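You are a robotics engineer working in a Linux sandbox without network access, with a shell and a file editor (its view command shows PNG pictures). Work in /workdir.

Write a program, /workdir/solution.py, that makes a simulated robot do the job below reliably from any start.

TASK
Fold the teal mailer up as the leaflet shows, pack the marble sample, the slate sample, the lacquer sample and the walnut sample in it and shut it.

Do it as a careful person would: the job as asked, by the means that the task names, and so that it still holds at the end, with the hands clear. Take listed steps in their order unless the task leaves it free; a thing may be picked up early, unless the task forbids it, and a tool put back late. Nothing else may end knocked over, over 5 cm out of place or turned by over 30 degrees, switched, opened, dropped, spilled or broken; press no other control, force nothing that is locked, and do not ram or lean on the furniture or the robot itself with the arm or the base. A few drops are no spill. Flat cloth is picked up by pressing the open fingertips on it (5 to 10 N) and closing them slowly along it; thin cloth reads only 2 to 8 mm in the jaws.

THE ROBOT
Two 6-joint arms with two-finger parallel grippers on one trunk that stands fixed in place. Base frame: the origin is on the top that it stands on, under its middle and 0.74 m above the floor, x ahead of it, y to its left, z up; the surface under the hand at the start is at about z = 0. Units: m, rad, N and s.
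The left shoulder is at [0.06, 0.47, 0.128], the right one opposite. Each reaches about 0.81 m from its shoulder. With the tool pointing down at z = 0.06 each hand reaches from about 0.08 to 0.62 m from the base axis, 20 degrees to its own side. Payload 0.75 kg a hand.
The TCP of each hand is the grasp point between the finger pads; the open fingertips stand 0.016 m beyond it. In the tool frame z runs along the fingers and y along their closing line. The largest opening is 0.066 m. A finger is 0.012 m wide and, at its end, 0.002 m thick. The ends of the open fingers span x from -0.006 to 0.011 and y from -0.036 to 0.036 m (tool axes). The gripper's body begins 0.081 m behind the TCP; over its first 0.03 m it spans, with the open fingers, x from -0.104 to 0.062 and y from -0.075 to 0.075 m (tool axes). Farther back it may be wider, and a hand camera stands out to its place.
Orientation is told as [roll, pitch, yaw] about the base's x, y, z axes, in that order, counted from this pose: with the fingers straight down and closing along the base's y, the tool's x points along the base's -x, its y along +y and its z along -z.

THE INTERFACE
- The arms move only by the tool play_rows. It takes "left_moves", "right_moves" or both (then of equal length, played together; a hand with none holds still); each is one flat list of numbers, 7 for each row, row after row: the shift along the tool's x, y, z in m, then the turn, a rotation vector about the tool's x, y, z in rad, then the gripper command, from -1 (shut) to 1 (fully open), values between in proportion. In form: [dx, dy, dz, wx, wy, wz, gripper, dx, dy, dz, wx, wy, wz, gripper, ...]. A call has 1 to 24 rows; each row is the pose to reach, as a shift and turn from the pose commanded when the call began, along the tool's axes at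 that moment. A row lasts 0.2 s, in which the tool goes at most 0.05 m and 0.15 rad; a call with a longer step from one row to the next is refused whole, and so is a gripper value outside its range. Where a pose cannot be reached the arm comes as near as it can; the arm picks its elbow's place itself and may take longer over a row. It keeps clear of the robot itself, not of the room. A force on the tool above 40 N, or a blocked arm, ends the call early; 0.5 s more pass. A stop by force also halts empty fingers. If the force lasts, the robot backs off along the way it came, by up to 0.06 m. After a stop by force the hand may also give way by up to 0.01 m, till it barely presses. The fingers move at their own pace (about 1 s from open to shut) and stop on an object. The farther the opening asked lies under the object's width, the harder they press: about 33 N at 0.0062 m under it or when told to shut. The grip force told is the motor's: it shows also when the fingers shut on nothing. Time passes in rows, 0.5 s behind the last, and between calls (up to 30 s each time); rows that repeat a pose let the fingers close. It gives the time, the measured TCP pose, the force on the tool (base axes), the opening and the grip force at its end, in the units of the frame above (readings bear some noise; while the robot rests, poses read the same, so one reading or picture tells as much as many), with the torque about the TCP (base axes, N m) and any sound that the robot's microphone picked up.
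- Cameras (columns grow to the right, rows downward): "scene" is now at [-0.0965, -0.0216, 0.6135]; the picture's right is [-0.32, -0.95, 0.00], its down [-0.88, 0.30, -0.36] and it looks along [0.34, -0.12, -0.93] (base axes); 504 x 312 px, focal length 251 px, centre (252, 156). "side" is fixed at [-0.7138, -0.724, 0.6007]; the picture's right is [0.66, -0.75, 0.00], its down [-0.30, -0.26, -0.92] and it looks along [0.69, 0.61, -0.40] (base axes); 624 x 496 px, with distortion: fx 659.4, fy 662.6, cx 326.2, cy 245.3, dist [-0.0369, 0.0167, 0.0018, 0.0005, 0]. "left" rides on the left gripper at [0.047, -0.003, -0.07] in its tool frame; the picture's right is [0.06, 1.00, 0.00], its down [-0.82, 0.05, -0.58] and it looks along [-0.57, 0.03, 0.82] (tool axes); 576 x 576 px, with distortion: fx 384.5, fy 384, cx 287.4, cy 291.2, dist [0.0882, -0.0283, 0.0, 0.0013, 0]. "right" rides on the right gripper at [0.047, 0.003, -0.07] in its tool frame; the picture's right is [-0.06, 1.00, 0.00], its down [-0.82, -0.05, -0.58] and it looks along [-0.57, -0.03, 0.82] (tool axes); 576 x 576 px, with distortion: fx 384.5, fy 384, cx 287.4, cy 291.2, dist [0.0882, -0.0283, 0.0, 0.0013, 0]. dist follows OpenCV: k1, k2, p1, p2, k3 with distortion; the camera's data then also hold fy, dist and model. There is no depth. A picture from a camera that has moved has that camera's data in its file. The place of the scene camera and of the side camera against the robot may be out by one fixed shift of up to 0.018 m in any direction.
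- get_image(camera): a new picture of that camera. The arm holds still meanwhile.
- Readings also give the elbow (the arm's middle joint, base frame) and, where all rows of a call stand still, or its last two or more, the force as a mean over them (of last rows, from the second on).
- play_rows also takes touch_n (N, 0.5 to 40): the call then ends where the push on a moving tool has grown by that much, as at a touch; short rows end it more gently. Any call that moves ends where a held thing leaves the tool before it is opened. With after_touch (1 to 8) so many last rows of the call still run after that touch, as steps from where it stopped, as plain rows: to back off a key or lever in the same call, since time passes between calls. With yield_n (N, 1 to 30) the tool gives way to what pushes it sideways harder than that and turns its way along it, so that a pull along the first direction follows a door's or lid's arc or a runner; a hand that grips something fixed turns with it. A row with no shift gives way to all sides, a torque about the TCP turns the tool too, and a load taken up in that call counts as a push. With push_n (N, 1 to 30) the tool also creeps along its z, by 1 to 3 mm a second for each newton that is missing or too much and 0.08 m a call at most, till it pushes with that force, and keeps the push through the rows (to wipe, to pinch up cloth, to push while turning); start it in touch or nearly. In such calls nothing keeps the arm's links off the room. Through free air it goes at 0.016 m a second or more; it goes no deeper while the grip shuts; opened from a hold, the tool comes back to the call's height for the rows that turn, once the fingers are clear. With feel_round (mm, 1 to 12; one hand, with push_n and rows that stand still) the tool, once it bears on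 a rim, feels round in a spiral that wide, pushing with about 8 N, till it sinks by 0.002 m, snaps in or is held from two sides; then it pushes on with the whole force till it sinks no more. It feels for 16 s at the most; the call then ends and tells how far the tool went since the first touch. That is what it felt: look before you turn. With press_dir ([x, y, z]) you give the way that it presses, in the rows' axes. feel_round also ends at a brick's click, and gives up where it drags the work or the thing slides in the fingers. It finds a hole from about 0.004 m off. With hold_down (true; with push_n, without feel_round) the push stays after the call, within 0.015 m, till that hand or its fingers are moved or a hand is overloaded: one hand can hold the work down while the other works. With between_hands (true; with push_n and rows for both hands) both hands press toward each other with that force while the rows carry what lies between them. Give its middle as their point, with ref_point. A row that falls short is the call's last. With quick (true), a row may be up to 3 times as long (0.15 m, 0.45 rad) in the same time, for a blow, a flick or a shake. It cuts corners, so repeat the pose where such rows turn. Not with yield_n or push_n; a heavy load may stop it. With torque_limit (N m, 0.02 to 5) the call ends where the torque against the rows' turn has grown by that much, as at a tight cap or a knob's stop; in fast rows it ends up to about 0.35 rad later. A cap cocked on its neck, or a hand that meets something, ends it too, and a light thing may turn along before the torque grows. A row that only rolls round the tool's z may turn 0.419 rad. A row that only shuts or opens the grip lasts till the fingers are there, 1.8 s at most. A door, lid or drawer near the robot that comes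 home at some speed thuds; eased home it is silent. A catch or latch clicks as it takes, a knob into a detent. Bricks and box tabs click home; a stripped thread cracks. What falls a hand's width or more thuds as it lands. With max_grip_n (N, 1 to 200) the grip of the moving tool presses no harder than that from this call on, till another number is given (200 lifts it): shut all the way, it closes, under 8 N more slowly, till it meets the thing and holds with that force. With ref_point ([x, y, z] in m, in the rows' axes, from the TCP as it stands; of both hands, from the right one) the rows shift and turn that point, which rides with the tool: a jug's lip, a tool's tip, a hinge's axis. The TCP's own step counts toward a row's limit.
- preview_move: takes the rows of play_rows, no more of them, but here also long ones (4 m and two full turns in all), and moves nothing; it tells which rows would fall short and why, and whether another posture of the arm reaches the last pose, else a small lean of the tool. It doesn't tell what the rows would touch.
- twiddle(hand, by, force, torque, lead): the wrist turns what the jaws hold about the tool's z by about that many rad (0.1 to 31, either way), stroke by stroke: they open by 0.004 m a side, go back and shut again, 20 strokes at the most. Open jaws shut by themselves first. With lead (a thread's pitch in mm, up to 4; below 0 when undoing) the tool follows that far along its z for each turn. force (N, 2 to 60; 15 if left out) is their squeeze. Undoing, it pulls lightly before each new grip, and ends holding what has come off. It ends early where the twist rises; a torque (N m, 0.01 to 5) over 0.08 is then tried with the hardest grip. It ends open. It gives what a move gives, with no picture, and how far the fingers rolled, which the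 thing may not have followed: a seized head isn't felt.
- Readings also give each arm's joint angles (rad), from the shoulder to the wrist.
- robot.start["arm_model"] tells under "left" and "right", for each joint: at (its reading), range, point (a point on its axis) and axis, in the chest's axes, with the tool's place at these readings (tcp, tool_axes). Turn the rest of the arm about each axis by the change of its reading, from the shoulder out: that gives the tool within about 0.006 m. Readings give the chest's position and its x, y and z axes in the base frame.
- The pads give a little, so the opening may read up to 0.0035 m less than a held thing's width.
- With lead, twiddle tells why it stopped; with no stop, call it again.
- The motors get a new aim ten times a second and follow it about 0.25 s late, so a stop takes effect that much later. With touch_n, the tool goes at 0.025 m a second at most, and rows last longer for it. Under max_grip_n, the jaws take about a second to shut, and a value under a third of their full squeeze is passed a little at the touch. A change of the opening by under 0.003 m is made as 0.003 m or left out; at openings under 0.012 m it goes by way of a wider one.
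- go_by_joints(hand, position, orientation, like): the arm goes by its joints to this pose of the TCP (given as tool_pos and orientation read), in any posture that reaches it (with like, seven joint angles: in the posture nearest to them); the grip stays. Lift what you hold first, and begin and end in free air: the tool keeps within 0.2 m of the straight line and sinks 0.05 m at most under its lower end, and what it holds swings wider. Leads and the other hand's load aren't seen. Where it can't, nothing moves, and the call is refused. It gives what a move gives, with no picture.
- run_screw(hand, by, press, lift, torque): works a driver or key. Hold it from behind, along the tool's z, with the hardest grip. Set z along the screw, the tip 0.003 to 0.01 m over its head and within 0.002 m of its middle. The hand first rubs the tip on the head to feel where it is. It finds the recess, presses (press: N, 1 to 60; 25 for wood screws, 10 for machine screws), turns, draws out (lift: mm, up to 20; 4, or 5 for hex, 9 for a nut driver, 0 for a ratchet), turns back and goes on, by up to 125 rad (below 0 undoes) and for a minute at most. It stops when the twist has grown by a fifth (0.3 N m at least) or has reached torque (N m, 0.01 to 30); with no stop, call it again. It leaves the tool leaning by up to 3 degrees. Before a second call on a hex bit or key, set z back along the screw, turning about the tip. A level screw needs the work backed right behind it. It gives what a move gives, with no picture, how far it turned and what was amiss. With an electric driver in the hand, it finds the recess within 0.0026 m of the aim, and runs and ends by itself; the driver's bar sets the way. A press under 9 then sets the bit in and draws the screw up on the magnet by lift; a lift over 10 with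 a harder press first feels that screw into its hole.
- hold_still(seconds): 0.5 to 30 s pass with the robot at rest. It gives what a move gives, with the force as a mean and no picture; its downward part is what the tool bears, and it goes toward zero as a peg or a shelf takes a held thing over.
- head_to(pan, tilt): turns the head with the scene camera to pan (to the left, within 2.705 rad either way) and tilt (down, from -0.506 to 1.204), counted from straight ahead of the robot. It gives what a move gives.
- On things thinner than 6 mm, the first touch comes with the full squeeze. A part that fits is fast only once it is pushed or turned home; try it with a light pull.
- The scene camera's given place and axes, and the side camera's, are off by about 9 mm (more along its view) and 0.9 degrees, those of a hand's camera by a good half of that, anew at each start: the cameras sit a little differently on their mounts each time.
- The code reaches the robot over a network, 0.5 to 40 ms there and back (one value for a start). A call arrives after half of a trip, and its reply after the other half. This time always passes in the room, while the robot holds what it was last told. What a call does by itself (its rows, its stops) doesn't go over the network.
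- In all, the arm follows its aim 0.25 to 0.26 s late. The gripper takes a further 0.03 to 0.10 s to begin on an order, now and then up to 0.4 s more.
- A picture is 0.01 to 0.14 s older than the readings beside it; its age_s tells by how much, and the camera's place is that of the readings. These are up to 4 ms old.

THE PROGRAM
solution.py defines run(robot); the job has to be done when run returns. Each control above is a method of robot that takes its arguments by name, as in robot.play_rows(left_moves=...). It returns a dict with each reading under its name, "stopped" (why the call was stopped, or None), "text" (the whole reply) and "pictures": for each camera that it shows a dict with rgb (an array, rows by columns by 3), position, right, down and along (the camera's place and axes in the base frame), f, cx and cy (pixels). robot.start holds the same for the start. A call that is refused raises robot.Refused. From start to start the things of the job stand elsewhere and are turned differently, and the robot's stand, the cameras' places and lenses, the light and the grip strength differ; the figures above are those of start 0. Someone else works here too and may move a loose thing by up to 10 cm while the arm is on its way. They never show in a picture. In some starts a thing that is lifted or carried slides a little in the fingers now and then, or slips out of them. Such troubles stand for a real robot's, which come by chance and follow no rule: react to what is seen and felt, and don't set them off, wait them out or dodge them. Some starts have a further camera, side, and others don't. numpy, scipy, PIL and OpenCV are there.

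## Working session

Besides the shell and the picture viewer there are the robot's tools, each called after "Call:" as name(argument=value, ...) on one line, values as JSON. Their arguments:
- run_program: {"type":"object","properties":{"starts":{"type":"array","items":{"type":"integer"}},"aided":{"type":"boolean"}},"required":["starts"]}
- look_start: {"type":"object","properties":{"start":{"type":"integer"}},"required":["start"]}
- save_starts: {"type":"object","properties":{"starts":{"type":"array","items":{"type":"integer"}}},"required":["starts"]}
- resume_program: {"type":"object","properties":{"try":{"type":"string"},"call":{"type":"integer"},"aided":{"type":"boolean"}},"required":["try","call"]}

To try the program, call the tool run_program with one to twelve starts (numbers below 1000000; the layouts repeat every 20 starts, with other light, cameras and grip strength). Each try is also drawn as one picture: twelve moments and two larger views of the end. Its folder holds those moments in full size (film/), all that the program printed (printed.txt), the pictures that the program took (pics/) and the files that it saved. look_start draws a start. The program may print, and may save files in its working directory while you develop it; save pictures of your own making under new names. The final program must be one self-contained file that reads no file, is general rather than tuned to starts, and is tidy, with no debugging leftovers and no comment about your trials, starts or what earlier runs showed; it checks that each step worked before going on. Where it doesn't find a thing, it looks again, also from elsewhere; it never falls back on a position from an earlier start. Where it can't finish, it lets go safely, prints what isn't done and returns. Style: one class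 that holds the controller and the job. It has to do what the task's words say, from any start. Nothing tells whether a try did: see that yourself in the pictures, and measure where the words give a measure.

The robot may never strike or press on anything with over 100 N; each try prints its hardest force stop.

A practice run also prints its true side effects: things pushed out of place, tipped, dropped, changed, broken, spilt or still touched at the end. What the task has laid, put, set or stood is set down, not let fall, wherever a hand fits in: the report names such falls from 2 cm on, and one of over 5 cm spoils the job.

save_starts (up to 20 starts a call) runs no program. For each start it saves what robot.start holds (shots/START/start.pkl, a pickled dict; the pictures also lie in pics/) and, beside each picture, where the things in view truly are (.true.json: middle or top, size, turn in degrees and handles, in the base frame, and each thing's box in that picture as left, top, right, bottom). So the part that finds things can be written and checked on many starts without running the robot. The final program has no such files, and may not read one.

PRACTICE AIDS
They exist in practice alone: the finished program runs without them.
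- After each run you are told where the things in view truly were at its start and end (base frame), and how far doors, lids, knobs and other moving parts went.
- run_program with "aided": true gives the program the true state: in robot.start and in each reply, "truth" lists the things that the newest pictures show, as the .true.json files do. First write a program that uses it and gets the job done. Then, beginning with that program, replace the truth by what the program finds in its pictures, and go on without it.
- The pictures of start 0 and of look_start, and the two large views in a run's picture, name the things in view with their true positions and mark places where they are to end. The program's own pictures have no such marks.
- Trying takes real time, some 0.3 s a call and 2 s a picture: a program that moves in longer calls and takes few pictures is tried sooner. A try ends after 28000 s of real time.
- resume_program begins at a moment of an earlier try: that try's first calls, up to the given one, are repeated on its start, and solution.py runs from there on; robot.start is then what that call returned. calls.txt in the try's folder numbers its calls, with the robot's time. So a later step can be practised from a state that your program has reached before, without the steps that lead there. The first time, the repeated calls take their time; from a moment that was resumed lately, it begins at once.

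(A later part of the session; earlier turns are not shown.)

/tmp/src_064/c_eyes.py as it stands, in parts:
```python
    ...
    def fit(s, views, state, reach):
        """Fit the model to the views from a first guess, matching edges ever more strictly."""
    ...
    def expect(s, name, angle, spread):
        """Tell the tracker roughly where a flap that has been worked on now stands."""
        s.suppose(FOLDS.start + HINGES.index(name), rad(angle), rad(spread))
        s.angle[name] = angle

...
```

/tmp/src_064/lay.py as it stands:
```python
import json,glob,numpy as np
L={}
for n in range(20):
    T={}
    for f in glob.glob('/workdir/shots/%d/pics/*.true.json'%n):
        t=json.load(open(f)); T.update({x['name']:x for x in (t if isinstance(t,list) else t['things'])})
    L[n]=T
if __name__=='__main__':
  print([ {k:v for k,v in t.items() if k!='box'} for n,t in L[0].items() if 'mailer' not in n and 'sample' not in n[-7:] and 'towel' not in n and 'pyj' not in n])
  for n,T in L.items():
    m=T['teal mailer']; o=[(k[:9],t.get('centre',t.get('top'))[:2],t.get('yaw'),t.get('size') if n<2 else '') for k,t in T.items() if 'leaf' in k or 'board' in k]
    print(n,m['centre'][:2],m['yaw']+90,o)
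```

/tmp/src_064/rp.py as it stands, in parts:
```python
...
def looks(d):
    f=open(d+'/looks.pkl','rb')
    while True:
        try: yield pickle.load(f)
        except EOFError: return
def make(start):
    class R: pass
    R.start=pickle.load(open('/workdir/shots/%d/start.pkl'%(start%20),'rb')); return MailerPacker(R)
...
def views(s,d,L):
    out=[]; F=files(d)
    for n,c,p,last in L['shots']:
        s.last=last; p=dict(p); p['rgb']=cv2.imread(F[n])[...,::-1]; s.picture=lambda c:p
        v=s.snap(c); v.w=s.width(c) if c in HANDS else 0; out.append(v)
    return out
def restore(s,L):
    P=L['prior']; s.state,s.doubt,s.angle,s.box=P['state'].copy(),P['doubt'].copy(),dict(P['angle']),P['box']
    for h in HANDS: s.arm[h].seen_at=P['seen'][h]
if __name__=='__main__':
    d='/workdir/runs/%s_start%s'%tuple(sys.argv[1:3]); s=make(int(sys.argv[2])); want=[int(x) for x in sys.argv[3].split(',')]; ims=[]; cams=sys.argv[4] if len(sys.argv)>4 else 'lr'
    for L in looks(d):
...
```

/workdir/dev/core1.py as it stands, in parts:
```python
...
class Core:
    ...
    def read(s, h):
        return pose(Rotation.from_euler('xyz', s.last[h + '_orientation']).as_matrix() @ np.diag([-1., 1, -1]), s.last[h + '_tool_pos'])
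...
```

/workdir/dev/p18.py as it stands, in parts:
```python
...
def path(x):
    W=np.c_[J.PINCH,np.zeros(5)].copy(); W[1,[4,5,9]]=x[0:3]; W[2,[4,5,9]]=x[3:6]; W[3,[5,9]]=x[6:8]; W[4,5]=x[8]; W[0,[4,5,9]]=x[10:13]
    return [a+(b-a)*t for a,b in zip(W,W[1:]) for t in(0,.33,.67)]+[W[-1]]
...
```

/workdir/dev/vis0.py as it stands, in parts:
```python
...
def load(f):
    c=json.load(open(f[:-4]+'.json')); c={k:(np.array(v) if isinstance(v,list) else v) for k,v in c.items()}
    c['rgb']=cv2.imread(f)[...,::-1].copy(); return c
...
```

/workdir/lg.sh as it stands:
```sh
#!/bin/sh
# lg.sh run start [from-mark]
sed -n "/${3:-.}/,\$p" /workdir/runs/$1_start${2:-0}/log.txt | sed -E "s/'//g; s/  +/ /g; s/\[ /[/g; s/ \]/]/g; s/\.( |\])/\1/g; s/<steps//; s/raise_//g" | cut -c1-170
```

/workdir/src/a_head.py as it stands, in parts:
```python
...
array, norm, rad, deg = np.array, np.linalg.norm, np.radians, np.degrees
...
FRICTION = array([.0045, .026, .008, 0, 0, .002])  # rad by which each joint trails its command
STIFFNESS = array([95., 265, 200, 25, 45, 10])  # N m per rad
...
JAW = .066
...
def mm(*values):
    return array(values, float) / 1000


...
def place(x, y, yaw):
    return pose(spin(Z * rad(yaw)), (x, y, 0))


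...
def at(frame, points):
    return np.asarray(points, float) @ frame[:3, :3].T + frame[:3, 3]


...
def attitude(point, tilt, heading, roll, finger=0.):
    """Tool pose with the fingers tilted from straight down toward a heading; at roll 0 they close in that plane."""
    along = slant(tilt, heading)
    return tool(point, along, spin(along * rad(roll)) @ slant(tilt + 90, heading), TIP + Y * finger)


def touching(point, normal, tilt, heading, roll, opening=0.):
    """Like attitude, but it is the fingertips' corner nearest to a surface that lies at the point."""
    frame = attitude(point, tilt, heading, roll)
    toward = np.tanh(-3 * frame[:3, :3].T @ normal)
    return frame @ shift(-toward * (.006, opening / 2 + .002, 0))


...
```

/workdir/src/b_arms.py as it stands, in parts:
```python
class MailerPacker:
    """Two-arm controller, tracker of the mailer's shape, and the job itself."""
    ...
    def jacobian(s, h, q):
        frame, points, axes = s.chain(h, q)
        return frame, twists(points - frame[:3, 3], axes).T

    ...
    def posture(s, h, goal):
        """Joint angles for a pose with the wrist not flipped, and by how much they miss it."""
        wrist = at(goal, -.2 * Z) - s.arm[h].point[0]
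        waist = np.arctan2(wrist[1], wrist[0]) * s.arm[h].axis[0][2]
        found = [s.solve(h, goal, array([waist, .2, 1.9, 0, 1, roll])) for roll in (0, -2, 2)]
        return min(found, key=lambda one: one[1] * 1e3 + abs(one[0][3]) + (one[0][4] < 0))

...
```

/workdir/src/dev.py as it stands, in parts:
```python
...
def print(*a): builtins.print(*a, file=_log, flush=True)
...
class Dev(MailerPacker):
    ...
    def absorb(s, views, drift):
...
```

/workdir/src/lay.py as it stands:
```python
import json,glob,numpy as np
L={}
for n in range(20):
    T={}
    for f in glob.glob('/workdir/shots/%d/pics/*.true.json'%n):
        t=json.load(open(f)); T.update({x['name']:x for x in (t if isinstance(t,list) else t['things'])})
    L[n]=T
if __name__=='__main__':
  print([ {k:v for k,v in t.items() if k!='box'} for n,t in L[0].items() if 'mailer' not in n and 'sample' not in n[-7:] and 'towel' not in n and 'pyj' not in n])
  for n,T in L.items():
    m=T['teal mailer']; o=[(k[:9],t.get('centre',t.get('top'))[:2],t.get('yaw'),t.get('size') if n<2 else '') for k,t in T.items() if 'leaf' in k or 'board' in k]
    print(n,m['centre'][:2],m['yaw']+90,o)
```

```bash
cd /workdir; ./lg.sh 065 0 "MARK calibrate_right"; echo ------; ./lg.sh 065 4 "MARK fold_ears_right"; echo -----;  ./lg.sh 065 6 "MARK fold_ears_left"
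```

```text
MARK calibrate_right call 74 t 127.3
L 77 approach<press_on [124 147 -3] e [-1.3 0.5 -0.1] s88 l88 
 bear bear<press_on z -1.1 l tip [-12.6 -8.5 5.7] err [-0 -0 -0.1] F 23 w 59.4
L 86 slide<lay_straight [85 192 -5] e [-1 1.4 -0.2] s84 
L 88 slide<lay_straight [81 198 -6] e [-0.7 1.7 -0.1] s85 
L 96 approach<pry [81 198 -6] e [-0.9 1.2 -0.3] s85 r88 
 bear bear<pry z 1.1 r tip [83.2 -145.6 26.6] err [-0.1 -0.2 -0.2] F 11 w 64.8
 !! 101 pry<take_back_ear stopped in row 3 (left hand): the force on the tool passed its limit at 40 N (the readings are from after the stop)
FAILED back_wall [] RuntimeError(stopped in row 3 (left hand): the force on the tool passed its limit at 40 N (the readings are from after the stop); the commanded pose i
L 104 steps [81 199 -5] e [-0.7 1.2 -0.4] s83 l61 r89 
MARK failed call 105 t 155.7
------
MARK fold_ears_right call 272 t 418.6
L 275 carry<hold_for [255 212 -1] e [-4.3 -0.1 0.3] s74 rfe 89(-5) 
L 281 approach<pry [254 211 -1] e [-5.3 -0.8 0.3] s75 r84 rfe 89(-9) 
 bear bear<pry z 0.1 r tip [-21.1 -220.1 25.2] err [0 -0.2 -0.4] F 8 w 64.0
L 291 pry<fold_side [255 215 0] e [-5.3 -1.7 0.2] s72 r89 riwa 25(-1) rfe 89(-8) 
L 294 carry<fold_side [268 190 -1] e [-4.7 -0.6 -0] s78 rfe 89(-8) 
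L 301 approach<straighten_back_wall [269 190 -1] e [-4.7 -0.7 0.4] s80 r73 
L 307 straighten_back_wall<fold_side [269 190 -1] e [-4.2 -0.2 0.6] s79 r92 bwa 88(+0) 
L 311 approach<fold_side [269 191 -1] e [-4.7 0 -0.1] s76 r75 
 at 317 (0, 6, 42) r tip [-15.4 -202.2 31.7] err [2.6 0.5 -1.2] F 4 w 0.0
 at 318 (20, 11, 50) r tip [-16.7 -171.8 69.1] err [1.4 -0.2 -0.7] F 5 w 0.0
 at 319 (50, 12, 52) r tip [-17.3 -125.9 95] err [0.8 0.4 0.3] F 7 w 0.0
 at 320 (70, 12, 52) r tip [-18.2 -91.5 99.4] err [-0.1 1.1 0.6] F 7 w 0.0
L 324 fold_side [270 194 0] e [-4.3 -0.7 0] s78 r84 riwa 30(-1) rowa 36(-2) rfe 89(-8) 
 at 330 (45, 2, 26) r tip [-18.7 -156 43.8] err [0.7 0.9 -1.9] F 2 w 22.3
 at 331 (70, 4, 28) r tip [-19.5 -127.4 61.8] err [0.4 1.7 0.2] F 4 w 25.0
 at 332 (90, 10, 30) r tip [-19.6 -103 63.9] err [0.3 -0.5 -1.5] F 13 w 24.8
 at 333 (90, 45, 35) r tip [-21.9 -93.3 60.9] err [-1.8 3.4 -0.8] F 10 w 24.1
 at 334 (90, 70, 35) r tip [-22 -92.2 53.5] err [-2 2.4 -3.8] F 16 w 25.3
 at 335 (90, 90, 35) r tip [-21.9 -92 47.8] err [-1.9 -0.3 -4.2] F 18 w 26.6
L 337 fold_side [271 195 0] e [-3.8 0.2 0.1] s78 rwat 99(-9) rowa 90(-7) rfe 90(-9) riwa 35(+1) rbe 90(-6) 
 !! 338 roll<latch_side stopped in row 6 (right hand): the held thing left the tool
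 at 339 (90, 89, 37) r tip [-22.1 -90.7 44.6] err [-4.8 0 -5.9] F 7 w 24.8
 at 340 (90, 88, 42) r tip [-18.9 -87.7 40.6] err [-5.9 0.2 -8.8] F 15 w 24.9
 at 341 (90, 88, 50) r tip [-13.1 -78.2 35.3] err [-2.6 2.9 2.1] F 12 w 40.0
 at 342 (90, 90, 68) r tip [-11.3 -85.1 33.6] err [-1.6 3.4 1] F 14 w 24.1
 at 343 pinched r tip [-14 -92 37.2] err [-4.4 3.2 1.9] F 11 w 12.9
 at 345 level r tip [-14.3 -92.8 34.4] err [-4.6 2.2 2] F 16 w 9.7
L 349 latch_side<fold_side [272 196 1] e [-4.3 -1.3 0.2] s75 r31 riwa 61(+37) rfe 89(-6) rwat 56(+26) rowa 52(+34) rbe 86(-2) 
L 352 approach<press_on [273 196 1] e [-3.5 -0.9 0.5] s60 r17 riwa 61(+37) rwat 56(+27) rfe 89(-6) rowa 52(+35) 
 bear bear<press_on z -1.3 r tip [-21 -92.8 64.6] err [-0.1 -0.5 -0.4] F 21 w 0.0
L 363 approach<press_on [271 196 1] e [-5.1 -0.4 0.4] s53 r24 riwa 61(+37) rwat 58(+24) rfe 89(-6) rowa 50(+41) 
 bear bear<press_on z 13.1 r tip [3.3 -91.3 78] err [2.3 -1.9 -1.5] F 19 w 0.0
L 375 approach<press_on [271 196 1] e [-5.1 -0.5 0.3] s61 r20 riwa 61(+38) rwat 58(+24) rfe 89(-6) rowa 50(+39) 
 bear bear<press_on z -0.7 r tip [-37.3 -93 65.3] err [-0.2 -0.2 -0.4] F 19 w 0.0
FAILED fold_side [right] RuntimeError(the tabs of the right wall have not clicked) 
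L 387 steps [271 196 1] e [-4.4 -0.9 0.3] s65 l85 r19 riwa 61(+37) rfe 89(-6) rwat 58(+24) rowa 48(+40) 
MARK failed call 388 t 558.8
-----
MARK fold_ears_left call 425 t 644.8
L 429 carry<hold_for [250 89 -10] e [1.1 -2.7 0.3] s69 rfe 90(-6) 
L 435 approach<pry [249 88 -10] e [0.5 -1.9 0.5] s66 l76 rfe 90(-6) rbe 90(-6) 
 bear bear<pry z -0.1 l tip [-25.6 217.9 25.7] err [0 -0.1 0.2] F 21 w 64.2
 !! 442 pry<fold_side stopped in row 3 (left hand): the force on the tool passed its limit at 45 N (the readings are from after the stop)
FAILED fold_side [left] RuntimeError(stopped in row 3 (left hand): the force on the tool passed its limit at 45 N (the readings are from after the stop); the commanded po
L 445 steps [249 90 -10] e [0.3 0.7 0.1] s64 l77 r84 rfe 90(-6) rbe 90(-6) 
MARK failed call 446 t 663.7
```

```bash
cd /workdir; ./lg.sh 065 12 "MARK fold_side_left"
```

```text
MARK fold_side_left call 459 t 675.8
L 464 carry<hold_for [239 71 1] e [7.3 -1.9 -0.5] s84 lfe 90(-7) lbe 90(-6) 
L 473 contents<make_room [238 71 1] e [6.7 -2.8 -0.5] s87 lbe 90(-7) lfe 90(-7) 
MARK make_room call 474 t 696.4
B 475 scene w91 (0 -1 y1) l90 (3 -5 y1) s86 (2 -1 y0) m72 (1 -5 y1) ?56
B 479 right m83 (1 3 y-0)
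B 484 right m80 (0 2 y-1)
 at 488 took q3 t22 h3.8 r tip [-207.1 -398.7 10.5] err [-0.3 2 -0.4] F 0 w 39.2
L 493 approach<put [238 71 1] e [7 -2.7 -0.2] s77 r89 lbe 90(-7) lfe 90(-8) 
 at 498 put r tip [31.4 38.6 21.4] err [1.8 3.4 8.4] F 8 w 39.0
L 503 contents<arrived [239 72 0] e [6.4 -3.2 -0.3] s87 lbe 90(-7) lfe 90(-8) 
 filled 1.42 m[26 40 11] t0
MARK pack_marble call 504 t 738.3
B 505 scene w91 (1 -2 y3) l90 (3 -5 y0) s83 (1 -1 y1) ?56 ?51
B 509 right s90 (5 -1 y-3)
B 514 right s89 (4 -0 y-1)
 at 521 took q2 t0 h3.7 r tip [-154.1 -290.8 8.7] err [2.6 1.9 -0] F 1 w 49.2
L 526 approach<put [240 72 0] e [7.2 -3.4 -0.8] s82 r90 riwa 99(+8) rbe 90(-8) 
 at 531 put r tip [35.1 -34.9 17] err [0.6 1 0.7] F 1 w 49.2
 route park<contents right cost 6.7 ends 4 111
L 537 contents<arrived [244 68 3] e [5.9 -2.6 -0.8] s76 lwat 81(-8) lbe 90(-7) lfe 90(-9) 
 filled 2.65 m[25 40 11] t0 s[33 -32 11] t0
MARK pack_slate call 538 t 790.9
B 539 scene w91 (1 -2 y3) l90 (3 -5 y1) ?58 ?57 ?55
B 544 right l90 (3 -0 y-0)
B 548 right l88 (3 0 y2)
 at 552 took q2 t12 h3.8 r tip [-152.9 -366.5 9.9] err [0.3 4.5 -0] F 2 w 48.8
L 557 approach<put [245 68 3] e [6.9 -3.2 -0.4] s85 r94 lwat 81(-9) lfe 90(-13) lbe 90(-7) 
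 at 562 put r tip [-21.6 36 19.6] err [0.7 0.9 3.3] F 3 w 48.8
L 567 contents<arrived [245 68 3] e [6.9 -3.4 -0.6] s88 lwat 81(-12) lbe 90(-10) lfe 90(-12) 
 filled 3.38 m[25 41 11] t0 s[32 -32 11] t0 l[-26 40 11] t0
MARK pack_lacquer call 568 t 831.9
B 569 scene w91 (1 -1 y1) ?60 ?56 ?53 ?52
B 575 right w89 (3 3 y1)
B 580 right w91 (4 3 y0)
 at 584 took q2 t0 h4.3 r tip [-254.5 -293.2 9.3] err [-1 2.2 0] F 1 w 48.8
L 589 approach<put [245 67 3] e [7 -3.8 -0.4] s84 r85 riwa 99(+7) rbe 90(-8) lwat 81(-18) 
 at 593 put r tip [-21.2 -34.1 8.7] err [1.1 1.8 0.7] F 1 w 48.8
L 599 contents<arrived [245 67 3] e [6.8 -3.7 -0.6] s87 lwat 81(-28) lbe 90(-10) lfe 90(-10) 
 filled 4.54 m[25 41 11] t0 s[32 -31 11] t0 l[-25 39 11] t0 w[-25 -31 11] t0
MARK pack_walnut call 600 t 880.3
L 604 approach<grip_lid [245 67 3] e [7 -4.1 -0.4] s89 r80 rbe 90(-10) riwa 99(+7) lwat 81(-53) 
L 612 grip_lid<fold_wing [245 67 3] e [6.9 -3.2 -0.3] s91 rbe 90(-9) riwa 99(+6) lwat 81(-54) 
L 615 approach<sweep [244 67 3] e [6.1 -3.4 -0.2] s84 l57 rwat 80(-11) lwat 81(-55) lbe 90(-13) rbe 90(-9) 
 at 628 left lid wing l tip [31 56 124.6] err [-1.2 0.4 -1.1] F 2 w 0.0
L 632 sweep<fold_wing [245 66 3] e [6.4 -3.8 -0.2] s85 l93 llwi 81(-0) lwat 81(-56) liwa 98(+6) lbe 90(-13) lfe 90(-11) rwat 80(-13) 
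MARK fold_wing_left call 636 t 931.7
L 641 approach<grip_lid [246 67 3] e [7.1 -3.4 -0.3] s88 l82 lwat 81(-58) rwat 80(-14) lbe 90(-13) liwa 98(+6) 
L 649 grip_lid<fold_wing [246 67 3] e [6.9 -3.2 -0.2] s93 lwat 81(-59) rwat 80(-14) lbe 90(-12) liwa 98(+6) 
L 652 approach<sweep [245 66 3] e [6.5 -3.6 -0.2] s86 r52 rwat 80(-15) lwat 81(-60) rbe 90(-9) riwa 99(+19) 
 at 668 right lid wing r tip [31.2 -55.5 124.1] err [-0.1 -0.2 -1.8] F 1 w 0.0
L 672 sweep<fold_wing [245 67 3] e [6.3 -2.8 -0.3] s90 r74 rlwi 82(-0) rwat 80(-15) rbe 90(-10) riwa 99(+19) lwat 81(-56) 
MARK fold_wing_right call 676 t 991.5
L 680 approach<press_on [246 67 3] e [6.7 -2.6 -0.2] s87 r93 rwat 80(-16) riwa 99(+19) rbe 90(-11) 
 bear bear<press_on z 3.2 r tip [-39.6 -90.4 71.5] err [0.1 -0.8 0.1] F 10 w 0.0
L 691 approach<crease_tuck [246 68 2] e [6.8 -2.7 -0.6] s89 l75 rwat 80(-31) riwa 99(+21) rbe 90(-9) rfe 90(-10) 
 at 698 tuck l tip [33.8 19.4 181.6] err [1.5 -0.6 0.2] F 8 w 1.8
L 704 crease_tuck [245 67 3] e [6.7 -3.7 -0.4] s77 l58 rwat 80(-30) rfe 90(-10) riwa 99(+21) tf 56(-2) rbe 90(-8) 
MARK crease_tuck call 705 t 1036.6
L 708 approach<shut_lid [245 67 3] e [6.8 -3.5 -0.6] s80 l93 rwat 80(-33) rfe 90(-10) riwa 99(+21) rbe 90(-8) 
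 at 713 (np.float64(0.624648917197149), 90) l tip [34.3 10.4 181.8] err [-5.5 0.3 -3.3] F 8 w 44.0
 at 714 (np.float64(0.624648917197149), np.float64(112.02498595668789)) l tip [34 10.4 166.2] err [-7.2 0.3 -3.1] F 5 w 41.1
 at 715 (25, 113) l tip [6.7 13.4 142.1] err [2.3 3.3 -0.6] F 9 w 45.3
 at 716 (46, 115) l tip [-12.3 13.6 119.1] err [4.2 3.7 3.6] F 7 w 45.4
 at 718 (56, 116) l tip [-19.8 12.9 102.6] err [3 2.9 1.7] F 8 w 45.4
 at 719 (61, 116) l tip [-23.1 12.5 93.3] err [2.1 2.3 -0.4] F 7 w 45.2
 at 720 (67, 112) l tip [-28 13.4 81.3] err [1 3.2 -3.6] F 4 w 47.4
 at 724 down l tip [-43.2 15.4 64.8] err [-1 0.7 -0.1] F 19 w 65.9
L 727 press_lid<shut_lid [249 68 2] e [7 -3.7 -0.2] s81 l96 rwat 80(-32) l 91(-5) tf 88(-1) rlwi 89(-7) lwat 89(-69) riwa 99(+21) rbe 90(-8) llwi 89(-8) rfe 90(-9) 
MARK shut_lid call 728 t 1076.2
```

```bash
cd /workdir; grep -n "" runs/065_start6/calls.txt | sed -n '438,443p' | cut -c1-420; ls runs/065_start6; sed -n '1,400p' dev/calfit2.py | head -5 >/dev/null; cat > /tmp/fr.py <<'E'
import pickle,sys,itertools
src=''.join(open('/workdir/src/'+f).read() for f in('a_head.py','a2_tables.py','b_arms.py','c_eyes.py','d_job.py'))
exec(src)
np.set_printoptions(precision=2,suppress=True,linewidth=200)
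class R: start=pickle.load(open('/workdir/shots/0/start.pkl','rb'))
s=MailerPacker(R)
def fr(tag,h,goal):
    q,m=s.posture(h,goal); J=s.jacobian(h,q)[1]; d=FRICTION.copy(); d[1]*=max(.15,norm((at(goal,-.2*Z)-s.arm[h].point[1])[:2])-.05)
    M=np.linalg.inv(J.T)[:3]*(STIFFNESS*d); C=J[:3]/STIFFNESS@J[:3].T
    print(tag,'q',q,'friction N',norm(M,axis=0)[:3].round(0),'worst %.0f'%max(norm(M@array(k)) for k in itertools.product((1,-1),repeat=6)),'mm/N',np.linalg.eigvalsh(C)*1000, 'stiffest',np.linalg.eigh(C)[1][:,0])
f=-(JAW/2+.001)
fr('Lhold','left',place(.08,.2,0)@touching(mm(-15,-10,3),Z,42,-10,-90,.06))
fr('Rpry ear','right',place(.08,.2,0)@attitude(mm(92,-152,0),49,112,0,f))
fr('Lpry side','left',place(.25,.09,-10)@attitude(mm(-22,226,0),49,-90,180,-f))
fr('Rpry side','right',place(.255,.212,0)@attitude(mm(-22,-226,0),49,90,0,f))
fr('Lpry front','left',place(.25,.21,0)@attitude(mm(-124,-72,0),54,-6,180,-f))
fr('Lhold front','left',place(.205,.205,0)@touching(mm(-108,-50,3),Z,44,0,180))
fr('Lgrip','left',place(.255,.212,0)@attitude(mm(-61.3,50,33),12,-90,90))
fr('Rgrip','right',place(.25,.09,-10)@attitude(mm(-61.3,-42,33),28,90,-90))
fr('Rhold','right',place(.25,.21,0)@touching(mm(5,-112,3),Z,42,85,0))
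E
python3 /tmp/fr.py
```

```text
438:438 657.9 s play_rows
439:439 658.7 s play_rows
440:440 659.8 s play_rows
441:441 660.6 s play_rows
442:442 661.8 s play_rows
443:443 661.8 s get_image
calls.txt
film
film.png
log.txt
looks.pkl
pics
printed.txt
solution.py
state_calibrate_left.pkl
state_calibrate_right.pkl
state_failed.pkl
state_find_mailer.pkl
state_fold_ears_left.pkl
state_fold_ears_right.pkl
state_fold_side_right.pkl
state_raise_back_wall.pkl
state_raise_front_wall.pkl
Lhold q [ 2.04  0.17  2.34 -0.82  1.06  2.44] friction N [1. 6. 6.] worst 11 mm/N [0.4  1.62 2.04] stiffest [-0.35  0.41  0.84]
Rpry ear q [ 1.16  0.5   1.78  1.29  0.6  -0.26] friction N [1. 8. 7.] worst 15 mm/N [0.35 2.42 3.88] stiffest [ 0.08  0.87 -0.49]
Lpry side q [ 0.07  0.07  2.52  1.07  1.03 -0.92] friction N [2. 6. 6.] worst 10 mm/N [0.3  1.39 2.18] stiffest [-0.2   0.64  0.74]
Rpry side q [ 1.06  0.35  2.05  1.68  0.38 -0.48] friction N [1. 7. 7.] worst 13 mm/N [0.24 2.18 3.44] stiffest [ 0.24  0.83 -0.51]
Lpry front q [ 1.84  0.3   2.21 -1.05  1.16 -2.26] friction N [1. 7. 6.] worst 11 mm/N [0.53 1.77 2.24] stiffest [-0.47  0.47  0.75]
Lhold front q [ 1.92  0.3   2.18 -0.81  1.13 -2.26] friction N [1. 7. 6.] worst 12 mm/N [0.51 1.82 2.05] stiffest [ 0.36 -0.38 -0.85]
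Lgrip q [ 0.87 -0.28  2.53  0.2   0.73  2.3 ] friction N [2. 5. 6.] worst 9 mm/N [0.22 1.32 2.01] stiffest [-0.2   0.42  0.88]
Rgrip q [ 1.33  0.45  1.63  0.06  0.58 -0.1 ] friction N [1. 9. 8.] worst 16 mm/N [0.43 2.73 3.55] stiffest [-0.18 -0.79  0.59]
Rhold q [1.16 0.61 1.58 0.75 0.32 0.6 ] friction N [1. 9. 8.] worst 17 mm/N [0.29 2.72 4.31] stiffest [ 0.24  0.83 -0.5 ]
```

```bash
cd /workdir; grep -h -B1 -A2 "^slid [lr] tip" runs/04[0-9]*/log.txt runs/05*/log.txt runs/03*/log.txt | grep -E "^(slid|pried|TR pried)" | grep -A2 "w 0.06[4-6]" | sed -E 's/ q \[.*//; s/  +/ /g' | cut -c1-150 | head -40; grep -h "force" runs/*/printed.txt | head -3
```

```text
slid l tip [-106.3 -72.7 28.2] err [-2.2 1.3 1. ] [-0. -0.3 0.3] F [-11.7, -0.8, 6.9] w 0.066
pried l tip [-87.8 -72.5 69.7] err [-6. 1.5 -5.3] [0.5 0.4 0. ] F [-10.6, 2.0, -0.1] w 0.066
TR pried t 154.1 [0.259, 0.208, 0.002] -0.1 tilt 0 {'rbe': 18.6, 'fwa': 41.6, 'bwa': 83.7}
slid r tip [ -21.9 -208.8 25.3] err [ 3. -5. 0.1] [-0.5 0.2 -0.5] F [-3.8, -19.6, 12.3] w 0.066
pried r tip [ -18.9 -169.7 84.3] err [ 6. -0.3 4.2] [ 0.4 -0.3 -0.6] F [-1.0, -9.8, 8.0] w 0.0651
TR pried t 296.9 [0.26, 0.212, 0.002] 0.3 tilt 0 {'fwa': 90.5, 'lfe': -15.7, 'riwa': 58.3, 'rwat': 7.8, 'rfe': 88.7, 'rbe': 78.6}
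slid l tip [-62.6 52.4 32.8] err [ 1.4 2.1 -0.5] [ 0.3 -0.1 0.1] F [-3.7, 5.6, 8.8] w 0.0018
slid r tip [ -21.7 -208.5 25.4] err [ 3.2 -4.7 0.2] [-0.5 0. -0.6] F [-4.8, -24.5, 17.1] w 0.066
pried r tip [ -18.7 -170.1 84.3] err [ 6.2 -0.8 4.1] [ 0.7 -0.4 -0.7] F [-1.4, -10.5, 8.2] w 0.0651
TR pried t 326.2 [0.26, 0.212, 0.002] 0.3 tilt 0 {'fwa': 90.5, 'lfe': -15.7, 'riwa': 58.4, 'rwat': 7.6, 'rfe': 71.2, 'rbe': 87.3}
slid l tip [-62.7 52.6 32.8] err [ 0.7 2.3 -0.5] [ 0.3 -0.3 0.2] F [-1.0, 3.0, 4.1] w 0.0018
slid r tip [ -21.1 -209. 25.5] err [ 3.8 -5.3 0.1] [-0.4 -0.3 -0.5] F [-3.4, -21.3, 15.6] w 0.066
pried r tip [ -18.5 -170.8 83.9] err [ 6.3 -1.5 3.6] [ 0.3 -0.1 -0.8] F [-1.2, -10.0, 8.4] w 0.0654
TR pried t 296.5 [0.26, 0.211, 0.002] -0.0 tilt 0 {'fwa': 90.5, 'lfe': -15.7, 'riwa': 57.0, 'rwat': 8.1, 'rfe': 92.0, 'rbe': 86.6, 'bwa': 78.8}
slid l tip [-62.1 52.4 32.8] err [ 2.2 2.2 -0.5] [ 0.1 -0.2 0.1] F [-1.9, 3.0, 6.4] w 0.0018
slid l tip [-18.9 210.1 26.3] err [3.2 5.7 0.7] [ 0.3 -0.3 1.1] F [3.5, 14.8, 15.1] w 0.0651
pried l tip [-24.1 166.2 75.5] err [-4.7 -1.8 -5. ] [ 0.1 0.2 -1.1] F [0.2, 2.0, -3.9] w 0.0657
TR pried t 523.7 [0.243, 0.082, 0.019] -8.6 tilt 10 {'rwat': 86.8, 'riwa': 93.7, 'rowa': 90.4, 'rfe': 89.9, 'liwa': 6.9, 'lwat': 7.7, 'lbe': 29.9, 'lo
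slid l tip [-16.2 216. 26.2] err [ 5.5 11.6 0.6] [ 0.6 -0.5 1.8] F [-1.4, 18.3, 20.8] w 0.0654
pried l tip [-16.5 175.8 80. ] err [ 4.3 5.7 -0.3] [ 0.4 -0.8 0.6] F [-0.1, 8.6, 4.7] w 0.0657
TR pried t 514.9 [0.251, 0.087, 0.002] -10.2 tilt 0 {'fwa': 90.1, 'liwa': 46.8, 'riwa': 98.7, 'rwat': 80.6, 'rowa': 89.6, 'lwat': 13.1, 'rbe': 89.5, '
slid r tip [ 88.7 -133.8 24.4] err [ 4.9 -2.8 0.2] [-0.4 0.4 -0.8] F [-3.9, -23.0, 16.3] w 0.0654
pried r tip [ 89.5 -109.3 69.6] err [ 5.8 -0.3 0.5] [ 0.2 -0.4 -0.6] F [-1.9, -9.8, 6.0] w 0.0654
TR pried t 55.0 [0.082, 0.196, 0.002] -2.8 tilt 0 {'rbe': 53.5, 'lowa': 0.8}
slid l tip [-33.1 11. 5.1] err [ 7.1 -1.9 0.1] [ 0.4 -1. 0. ] F [8.3, 0.6, 15.7] w 0.0603
--
slid r tip [ 86.3 -134. 24.3] err [ 2.5 -2.8 0.2] [-0.3 0.4 -0.4] F [-3.1, -21.3, 15.5] w 0.0654
pried r tip [ 87.1 -109.2 69.6] err [ 3.4 -0.1 0.7] [ 0. -0.3 -0.4] F [-2.1, -9.5, 4.7] w 0.0654
TR pried t 55.0 [0.082, 0.196, 0.002] -2.7 tilt 0 {'rbe': 52.9, 'lowa': 0.8}
slid l tip [-105.7 -45. 3.1] err [-1.8 2.3 0.2] [0.2 0.2 0.2] F [-3.6, 0.0, 12.5] w 0.0
--
slid l tip [-106.3 -71.5 28.5] err [-2.3 2.5 1.2] [-0. -0.2 0.2] F [-11.2, -1.3, 6.8] w 0.066
pried l tip [-86.6 -70.4 68.5] err [-4.8 3.4 -6.6] [0.9 0.4 0.1] F [-10.2, 1.7, -2.1] w 0.066
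TR pried t 146.3 [0.261, 0.209, 0.002] 0.1 tilt 0 {'rbe': -4.1, 'fwa': 39.8, 'rlwi': 1.1, 'bwa': 75.5}
slid l tip [-12.2 46.8 5.1] err [-0.9 -0.8 0.5] [-0.1 -0.4 -0.6] F [-4.0, -0.2, 8.7] w 0.0
slid r tip [ -22.7 -208.9 25.4] err [ 2.5 -5.1 0.2] [-0.2 0. -0.2] F [-6.8, -23.6, 15.3] w 0.0657
pried r tip [ -20.2 -169.8 84.7] err [ 4.7 -0.3 4.6] [ 0.4 -0.2 -0.5] F [-1.9, -9.2, 8.3] w 0.0651
TR pried t 280.0 [0.279, 0.218, 0.002] 2.2 tilt 0 {'riwa': 59.1, 'fwa': 74.8, 'lfe': -2.3, 'rwat': 7.5, 'bwa': 73.6, 'rfe': 73.4, 'lbe': -0.9}
slid l tip [-15.1 44.3 4.9] err [0.3 2.1 0.3] [-0.1 -0.4 0.1] F [-2.8, 6.4, 13.2] w 0.0
--
left_wrist_force: [-0.6, 1.4, -4.2]
left_gripper_force: 0.0
right_wrist_force: [-0.2, 0.3, 0.4]
```

```bash
cd /workdir/src; python3 rp.py 065 4 324,337,349,352 sr
```

```text
324 {'scene': 0.78, 'right': 0.84} {'front wall': (89, -4), 'right front ear': (89, -8)}
337 {'scene': 0.78} {'right wall top': (99, -9), 'right outer wall': (90, -7), 'right front ear': (90, -9), 'right back ear': (90, -6)}
349 {'scene': 0.75, 'right': 0.31} {'right inner wall': (61, 37), 'right front ear': (89, -6), 'right wall top': (56, 26), 'right outer wall': (52, 34)}
352 {'scene': 0.6, 'right': 0.17} {'right inner wall': (61, 37), 'right wall top': (56, 27), 'right front ear': (89, -6), 'right outer wall': (52, 35)}
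```

View /tmp/m.png

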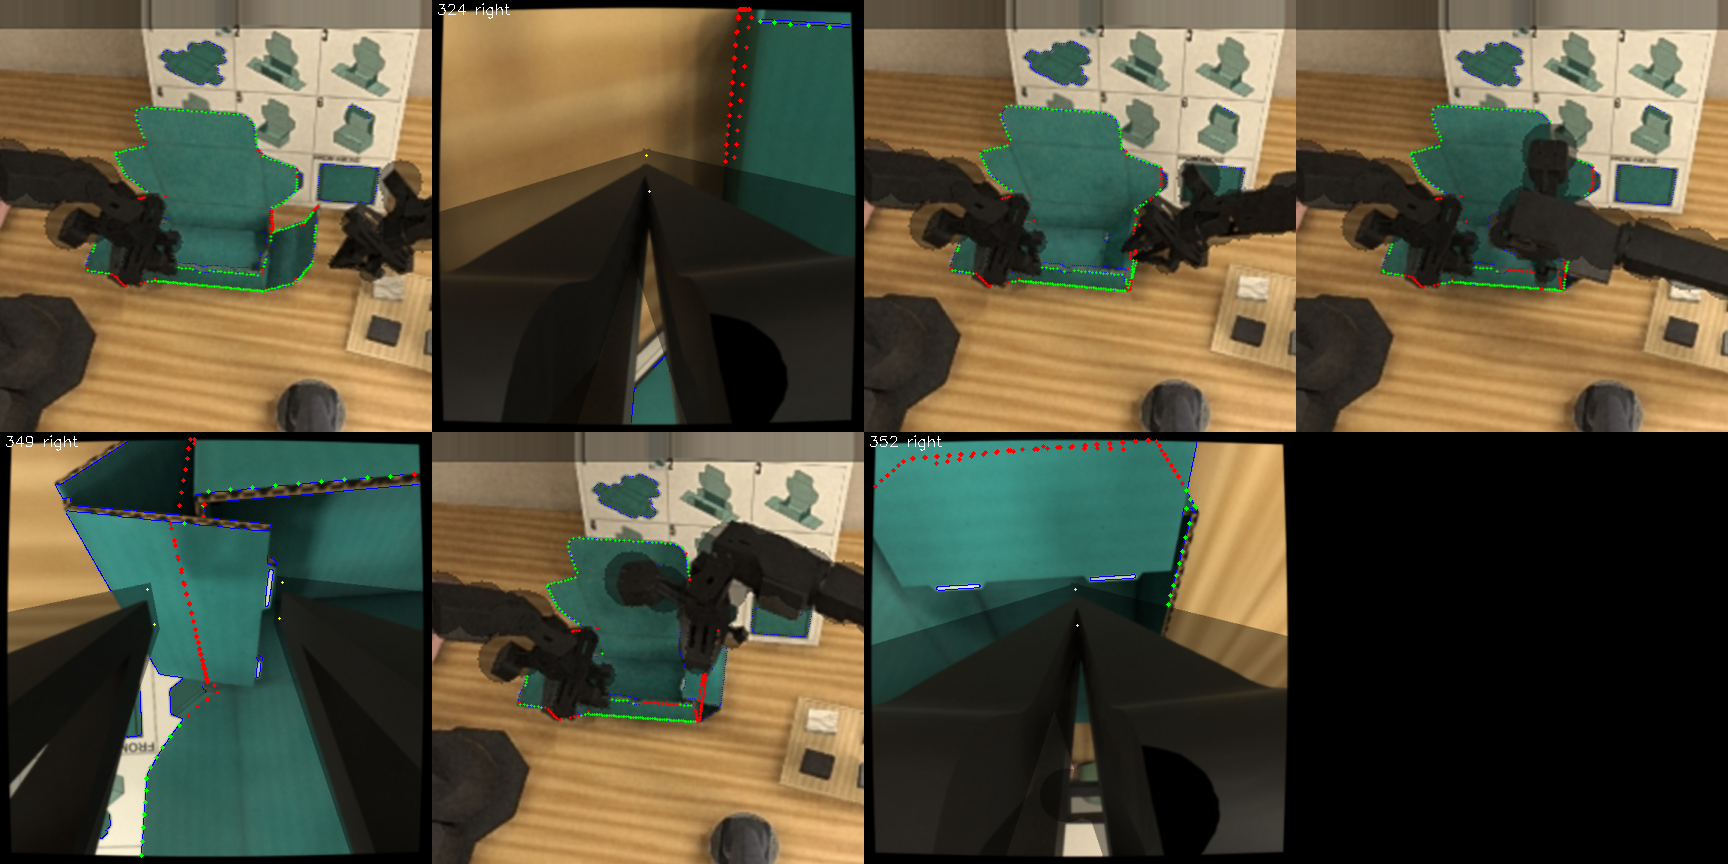

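```bash
cd /workdir; for n in 6 12; do ./lg.sh 065 $n | grep -E -A9 "at [0-9]+ \(90, 90, 35\)" | cut -c1-150; echo; done; for f in $(grep -l "^pinched" runs/*/log.txt | tail -5); do echo $f; grep -E "^(pinched|level|TR pinched|TR level|TR eased|TR let go|.*heard)" $f | sed -E "s/ q \[.*//; s/  +/ /g; s/'//g; s/t [0-9.]+ \[.*tilt 0//; s/(, )?[lr]?(fe|be|lwi|tf|fwa|bwa|l): [-0-9.]+//g" | cut -c1-130; done
```

```text
 at 331 (90, 90, 35) r tip [-21 -91.3 50.8] err [-1 0.3 -1.3] F 25 w 25.0
L 333 fold_side [272 192 0] e [2.5 -0.3 0] s77 rwat 97(-7) rowa 90(-7) rfe 90(-7) riwa 37(-1) rbe 90(-10) 
 at 334 (90, 89, 37) r tip [-20.9 -90.1 48] err [-3.6 0.6 -2.7] F 13 w 23.8
 at 335 (90, 88, 42) r tip [-20.5 -86.7 44.2] err [-7.5 1.1 -5.2] F 19 w 24.6
 at 336 (90, 88, 50) r tip [-15.2 -79.4 29.8] err [-4.6 2.1 -3.3] F 21 w 37.4
 !! 337 roll<latch_side stopped in row 6 (right hand): the held thing left the tool
 at 338 (90, 90, 68) r tip [-12.4 -85.7 28.4] err [-2.7 2.8 -4.2] F 4 w 23.0
 at 339 pinched r tip [-15 -92.1 33.8] err [-5.4 3.1 -1.5] F 20 w 12.8
 at 341 level r tip [-15.7 -94.3 31.6] err [-5.8 0.8 -0.8] F 18 w 8.6
L 345 latch_side<fold_side [272 191 0] e [2.9 -1.1 -0.2] s69 r79 rwat 76(+6) riwa 103(-5) rbe 90(-6) 

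 at 315 (90, 90, 35) r tip [-21.3 -92.3 49.9] err [-1.3 -0.6 -2.2] F 31 w 25.0
L 317 fold_side [271 193 0] e [8.4 -2.6 -0.5] s76 rwat 98(-8) rowa 90(-5) rfe 93(-9) riwa 33(+3) rbe 91(-8) 
 at 318 (90, 89, 37) r tip [-20.9 -90.8 46.9] err [-3.6 -0.1 -3.7] F 14 w 24.0
 at 319 (90, 88, 42) r tip [-20.4 -87.8 43.2] err [-7.5 0 -6.2] F 18 w 24.5
 at 320 (90, 88, 50) r tip [-15.5 -80.7 27.5] err [-4.9 0.8 -5.6] F 20 w 38.0
 at 321 (90, 90, 68) r tip [-14.4 -87.1 26.2] err [-4.6 1.7 -6.4] F 12 w 24.1
 at 322 pinched r tip [-15.6 -93.1 30.3] err [-6 2.3 -5] F 15 w 12.9
 !! 323 latch_side<fold_side heard: click, click
 at 323 level r tip [-15.6 -95.7 28.4] err [-5.9 -0.2 -4.1] F 17 w 8.4
L 327 latch_side<fold_side [272 193 -1] e [9.1 -3.4 -0.6] s65 r82 rwat 80(+3) rfe 90(-5) riwa 99(-1) rbe 90(-7) 
--
 at 444 (90, 90, 35) l tip [-20.5 93.1 50.1] err [-0.3 1.2 -1.8] F 31 w 24.8
L 446 fold_side [247 88 -10] e [7.1 -3.1 -0.3] s74 lwat 92(-3) lowa 88(+1) lfe 89(-9) liwa 47(-11) lbe 89(-3) 
 !! 447 roll<latch_side stopped in row 6 (left hand): the held thing left the tool
 at 448 (90, 89, 37) l tip [-21.4 90.8 44.8] err [-3.9 0.2 -5.8] F 1 w 25.6
 at 449 (90, 88, 42) l tip [-18.7 87 45] err [-5.7 -0.7 -4.4] F 10 w 25.9
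 at 450 (90, 88, 50) l tip [-10.7 80.5 34] err [-0.2 -0.6 0.8] F 9 w 37.0
 at 451 (90, 90, 68) l tip [-10.3 88.2 33.2] err [-0.6 -0.3 0.6] F 6 w 21.7
 at 452 pinched l tip [-9.9 92.5 37.6] err [-0.3 -2.7 2.3] F 8 w 12.3
 !! 454 latch_side<fold_side heard: click, click
 at 454 level l tip [-9.8 94.5 35.6] err [-0.1 -0.4 3.1] F 11 w 8.6

runs/047_start0/log.txt
pinched r tip [-18.9 -83.6 63.7] err [ 0.5 10.7 37.2] [ 3.1 -2. 0.8] F [-3.8, -11.2, 23.0] w 0.0
TR pinched  {riwa: 109.8, rwat: 8.5, rowa: 61.4}
runs/048_start0/log.txt
pinched r tip [-24.5 -90.2 23.4] err [-4.4 4.7 -2.9] [0.5 0.3 0.2] F [0.4, 5.3, 3.6] w 0.021
TR pinched  {, riwa: 65.7, rowa: 89.1, rwat: 96.0}
runs/051_start0/log.txt
pinched l tip [ 1.5 79.3 66. ] err [ 3.6 -9.8 10.6] [-2.3 -0.7 0.6] F [2.1, -2.1, -1.5] w 0.0
TR pinched t 579.0 [0.226, 0.083, 0.011] -4.1 tilt 6 {rwat: 84.6, riwa: 95.8, rowa: 89.6, lowa: -7.9}
TR let go t 582.1 [0.231, 0.083, 0.015] -6.5 tilt 8 {rwat: 84.5, riwa: 96.0, rowa: 89.6, lowa: -8.3, liwa: 17.9}
runs/054_start0/log.txt
pinched l tip [-11.1 92.2 35. ] err [-1.3 -2.7 -1.3] [-0.6 0.8 0.3] F [-0.9, 1.1, -7.7] w 0.0183
TR pinched t 574.7 [0.253, 0.083, 0.002] -11.7 tilt 1 {lwat: 94.8, liwa: 67.3, lowa: 89.1, riwa: 98.6, rwat: 80.6, rowa: 89.6}
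TR let go  {liwa: 37.0, lwat: 62.8, riwa: 98.6, rwat: 80.7, rowa: 89.6, lowa: 58.6}
runs/055_start0/log.txt
pinched l tip [-9.6 94.7 36.2] err [-0.1 -0.6 1. ] [ 0.7 -0.5 -1.1] F [1.3, -2.0, 3.3] w 0.0126
TR pinched t 572.6 [0.252, 0.083, 0.002] -11.1 tilt 1 {lwat: 63.3, liwa: 112.3, lowa: 89.8, riwa: 98.6, rwat: 80.7, rowa: 89.6}
 SOUND 574.0 heard: click, click
level l tip [-9.2 96.5 34.3] err [0.8 1.3 1.9] [0. 0.4 0.1] F [-1.0, 8.5, 2.6] w 0.0087
TR level  {lwat: 80.6, liwa: 99.8, lowa: 89.7, riwa: 98.6, rwat: 80.7, rowa: 89.6}
TR let go  {, lwat: 80.7, liwa: 98.6, riwa: 98.6, lowa: 89.6, rwat: 80.7, rowa: 89.6}
```

```bash
cd /workdir; ./lg.sh 065 6 | sed -n '/L 345/,/MARK fold_side_right/p' | cut -c1-150; grep -h -o "teal mailer right inner wall[^}]*}" shots/0/pics/*.true.json | head -2; python3 - <<'E'
import sys; sys.path.insert(0,'/workdir/src')
from lay import L
print([k for k in L[4]]); print(L[1].get('teal mailer right inner wall')); print(L[1]['teal mailer'])
E
cd src; python3 rp.py 065 6 345 r; python3 - <<'E'
import cv2,glob
fs=sorted(glob.glob('/workdir/runs/065_start6/pics/*right.png'),key=lambda f:int(f.split('/')[-1].split('_')[0])); print([f.split('/')[-1] for f in fs][-12:])
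E
```

```text
L 345 latch_side<fold_side [272 191 0] e [2.9 -1.1 -0.2] s69 r79 rwat 76(+6) riwa 103(-5) rbe 90(-6) 
L 348 approach<press_on [271 192 0] e [1.5 -0.6 -0.2] s73 r74 rwat 76(+6) riwa 103(-5) rfe 90(-6) rbe 90(-6) 
 !! 353 bear<bear heard: click, click
 bear bear<press_on z 0.1 r tip [-21.1 -93.8 66.5] err [-0.3 -0.8 -0] F 15 w 0.0
MARK fold_side_right call 358 t 544.8
['teal mailer', 'marble sample', 'teal mailer inside', 'slate sample', 'lacquer sample', 'walnut sample', 'mailer leaflet', 'teal mailer tuck flap', 'teal mailer lid', 'teal mailer left lid wing', 'teal mailer right lid wing', 'teal mailer back wall', 'sample board', 'teal mailer left back ear', 'teal mailer right back ear', 'blue pyjama top']
None
{'name': 'teal mailer', 'centre': [0.065, 0.177, 0.002], 'size': [0.196, 0.123, 0.003], 'yaw': -85.0, 'tilt': 0, 'foot_top_z': [0.0, 0.003]}
345 {'scene': 0.69, 'right': 0.79} {'right wall top': (76, 6), 'right inner wall': (103, -5), 'right back ear': (90, -6)}
['276_right.png', '297_right.png', '307_right.png', '319_right.png', '329_right.png', '335_right.png', '339_right.png', '349_right.png', '371_right.png', '374_right.png', '392_right.png', '471_right.png']
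```

```bash
cd /workdir/src; cat > /tmp/t1.py <<'E'
import sys; sys.argv=['x']; __name__='m'
exec(open('/workdir/src/rp.py').read())
for run,st,n,h in(('065',4,349,'right'),('065',6,345,'right'),('065',12,327,'right'),('064',19,356,'right'),('065',12,458,'left')):
    d='/workdir/runs/%s_start%s'%(run,st); s=make(st)
    for L in looks(d):
        if L['n']!=n: continue
        names=[f'{h} {k}' for k in('outer wall','wall top','inner wall')]; out=[]
        restore(s,L); V=views(s,d,L)
        for seed in range(4):
            restore(s,L); s.chance=np.random.default_rng(seed); t0=time.time()
            for k,a in zip(names,(72,70,80)): s.expect(k,a,18)
            s.absorb(V,.003); out.append(([round(s.angle[k]) for k in names],round(s.agreement[h],2)))
        print(st,[L['truth'][0].get(k) for k in names],re.sub('np.float64','',str(out)),'%.1fs'%(time.time()-t0))
        sc=[]
        for case in((90,82,98),(55,58,60)):
            restore(s,L)
            for k,a in zip(names,case): s.expect(k,a,6)
            f=s.fit(V,s.state,1); sc.append((round(f.score),round(f.agreement[h],2)))
        print('   ',re.sub('np.float64','',str(sc)))
E
OMP_NUM_THREADS=1 python3 /tmp/t1.py
```

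```text
4 [51.8, 55.5, 60.6] [([50, 68, 49], (0.84)), ([50, 68, 49], (0.84)), ([50, 68, 49], (0.84)), ([50, 68, 49], (0.83))] 0.3s
    [(3, (0.21)), (27, (0.75))]
6 [89.7, 75.8, 103.4] [([91, 81, 92], (0.79)), ([91, 86, 89], (0.79)), ([91, 81, 92], (0.79)), ([90, 84, 86], (0.79))] 0.3s
    [(45, (0.77)), (14, (0.28))]
12 [89.6, 79.9, 99.4] [([90, 82, 92], (0.81)), ([90, 82, 92], (0.78)), ([90, 87, 91], (0.81)), ([90, 82, 85], (0.81))] 0.3s
    [(35, (0.77)), (5, (0.3))]
19 [89.7, 77.8, 101.4] [([90, 86, 91], (0.93)), ([90, 84, 90], (0.93)), ([90, 81, 91], (0.93)), ([90, 86, 91], (0.93))] 0.3s
    [(54, (0.92)), (14, (0.27))]
12 [89.6, 80.7, 98.5] [([91, 65, 85], (0.85)), ([91, 72, 87], (0.86)), ([91, 73, 88], (0.85)), ([91, 71, 87], (0.85))] 0.3s
    [(38, (0.81)), (8, (0.29))]
```

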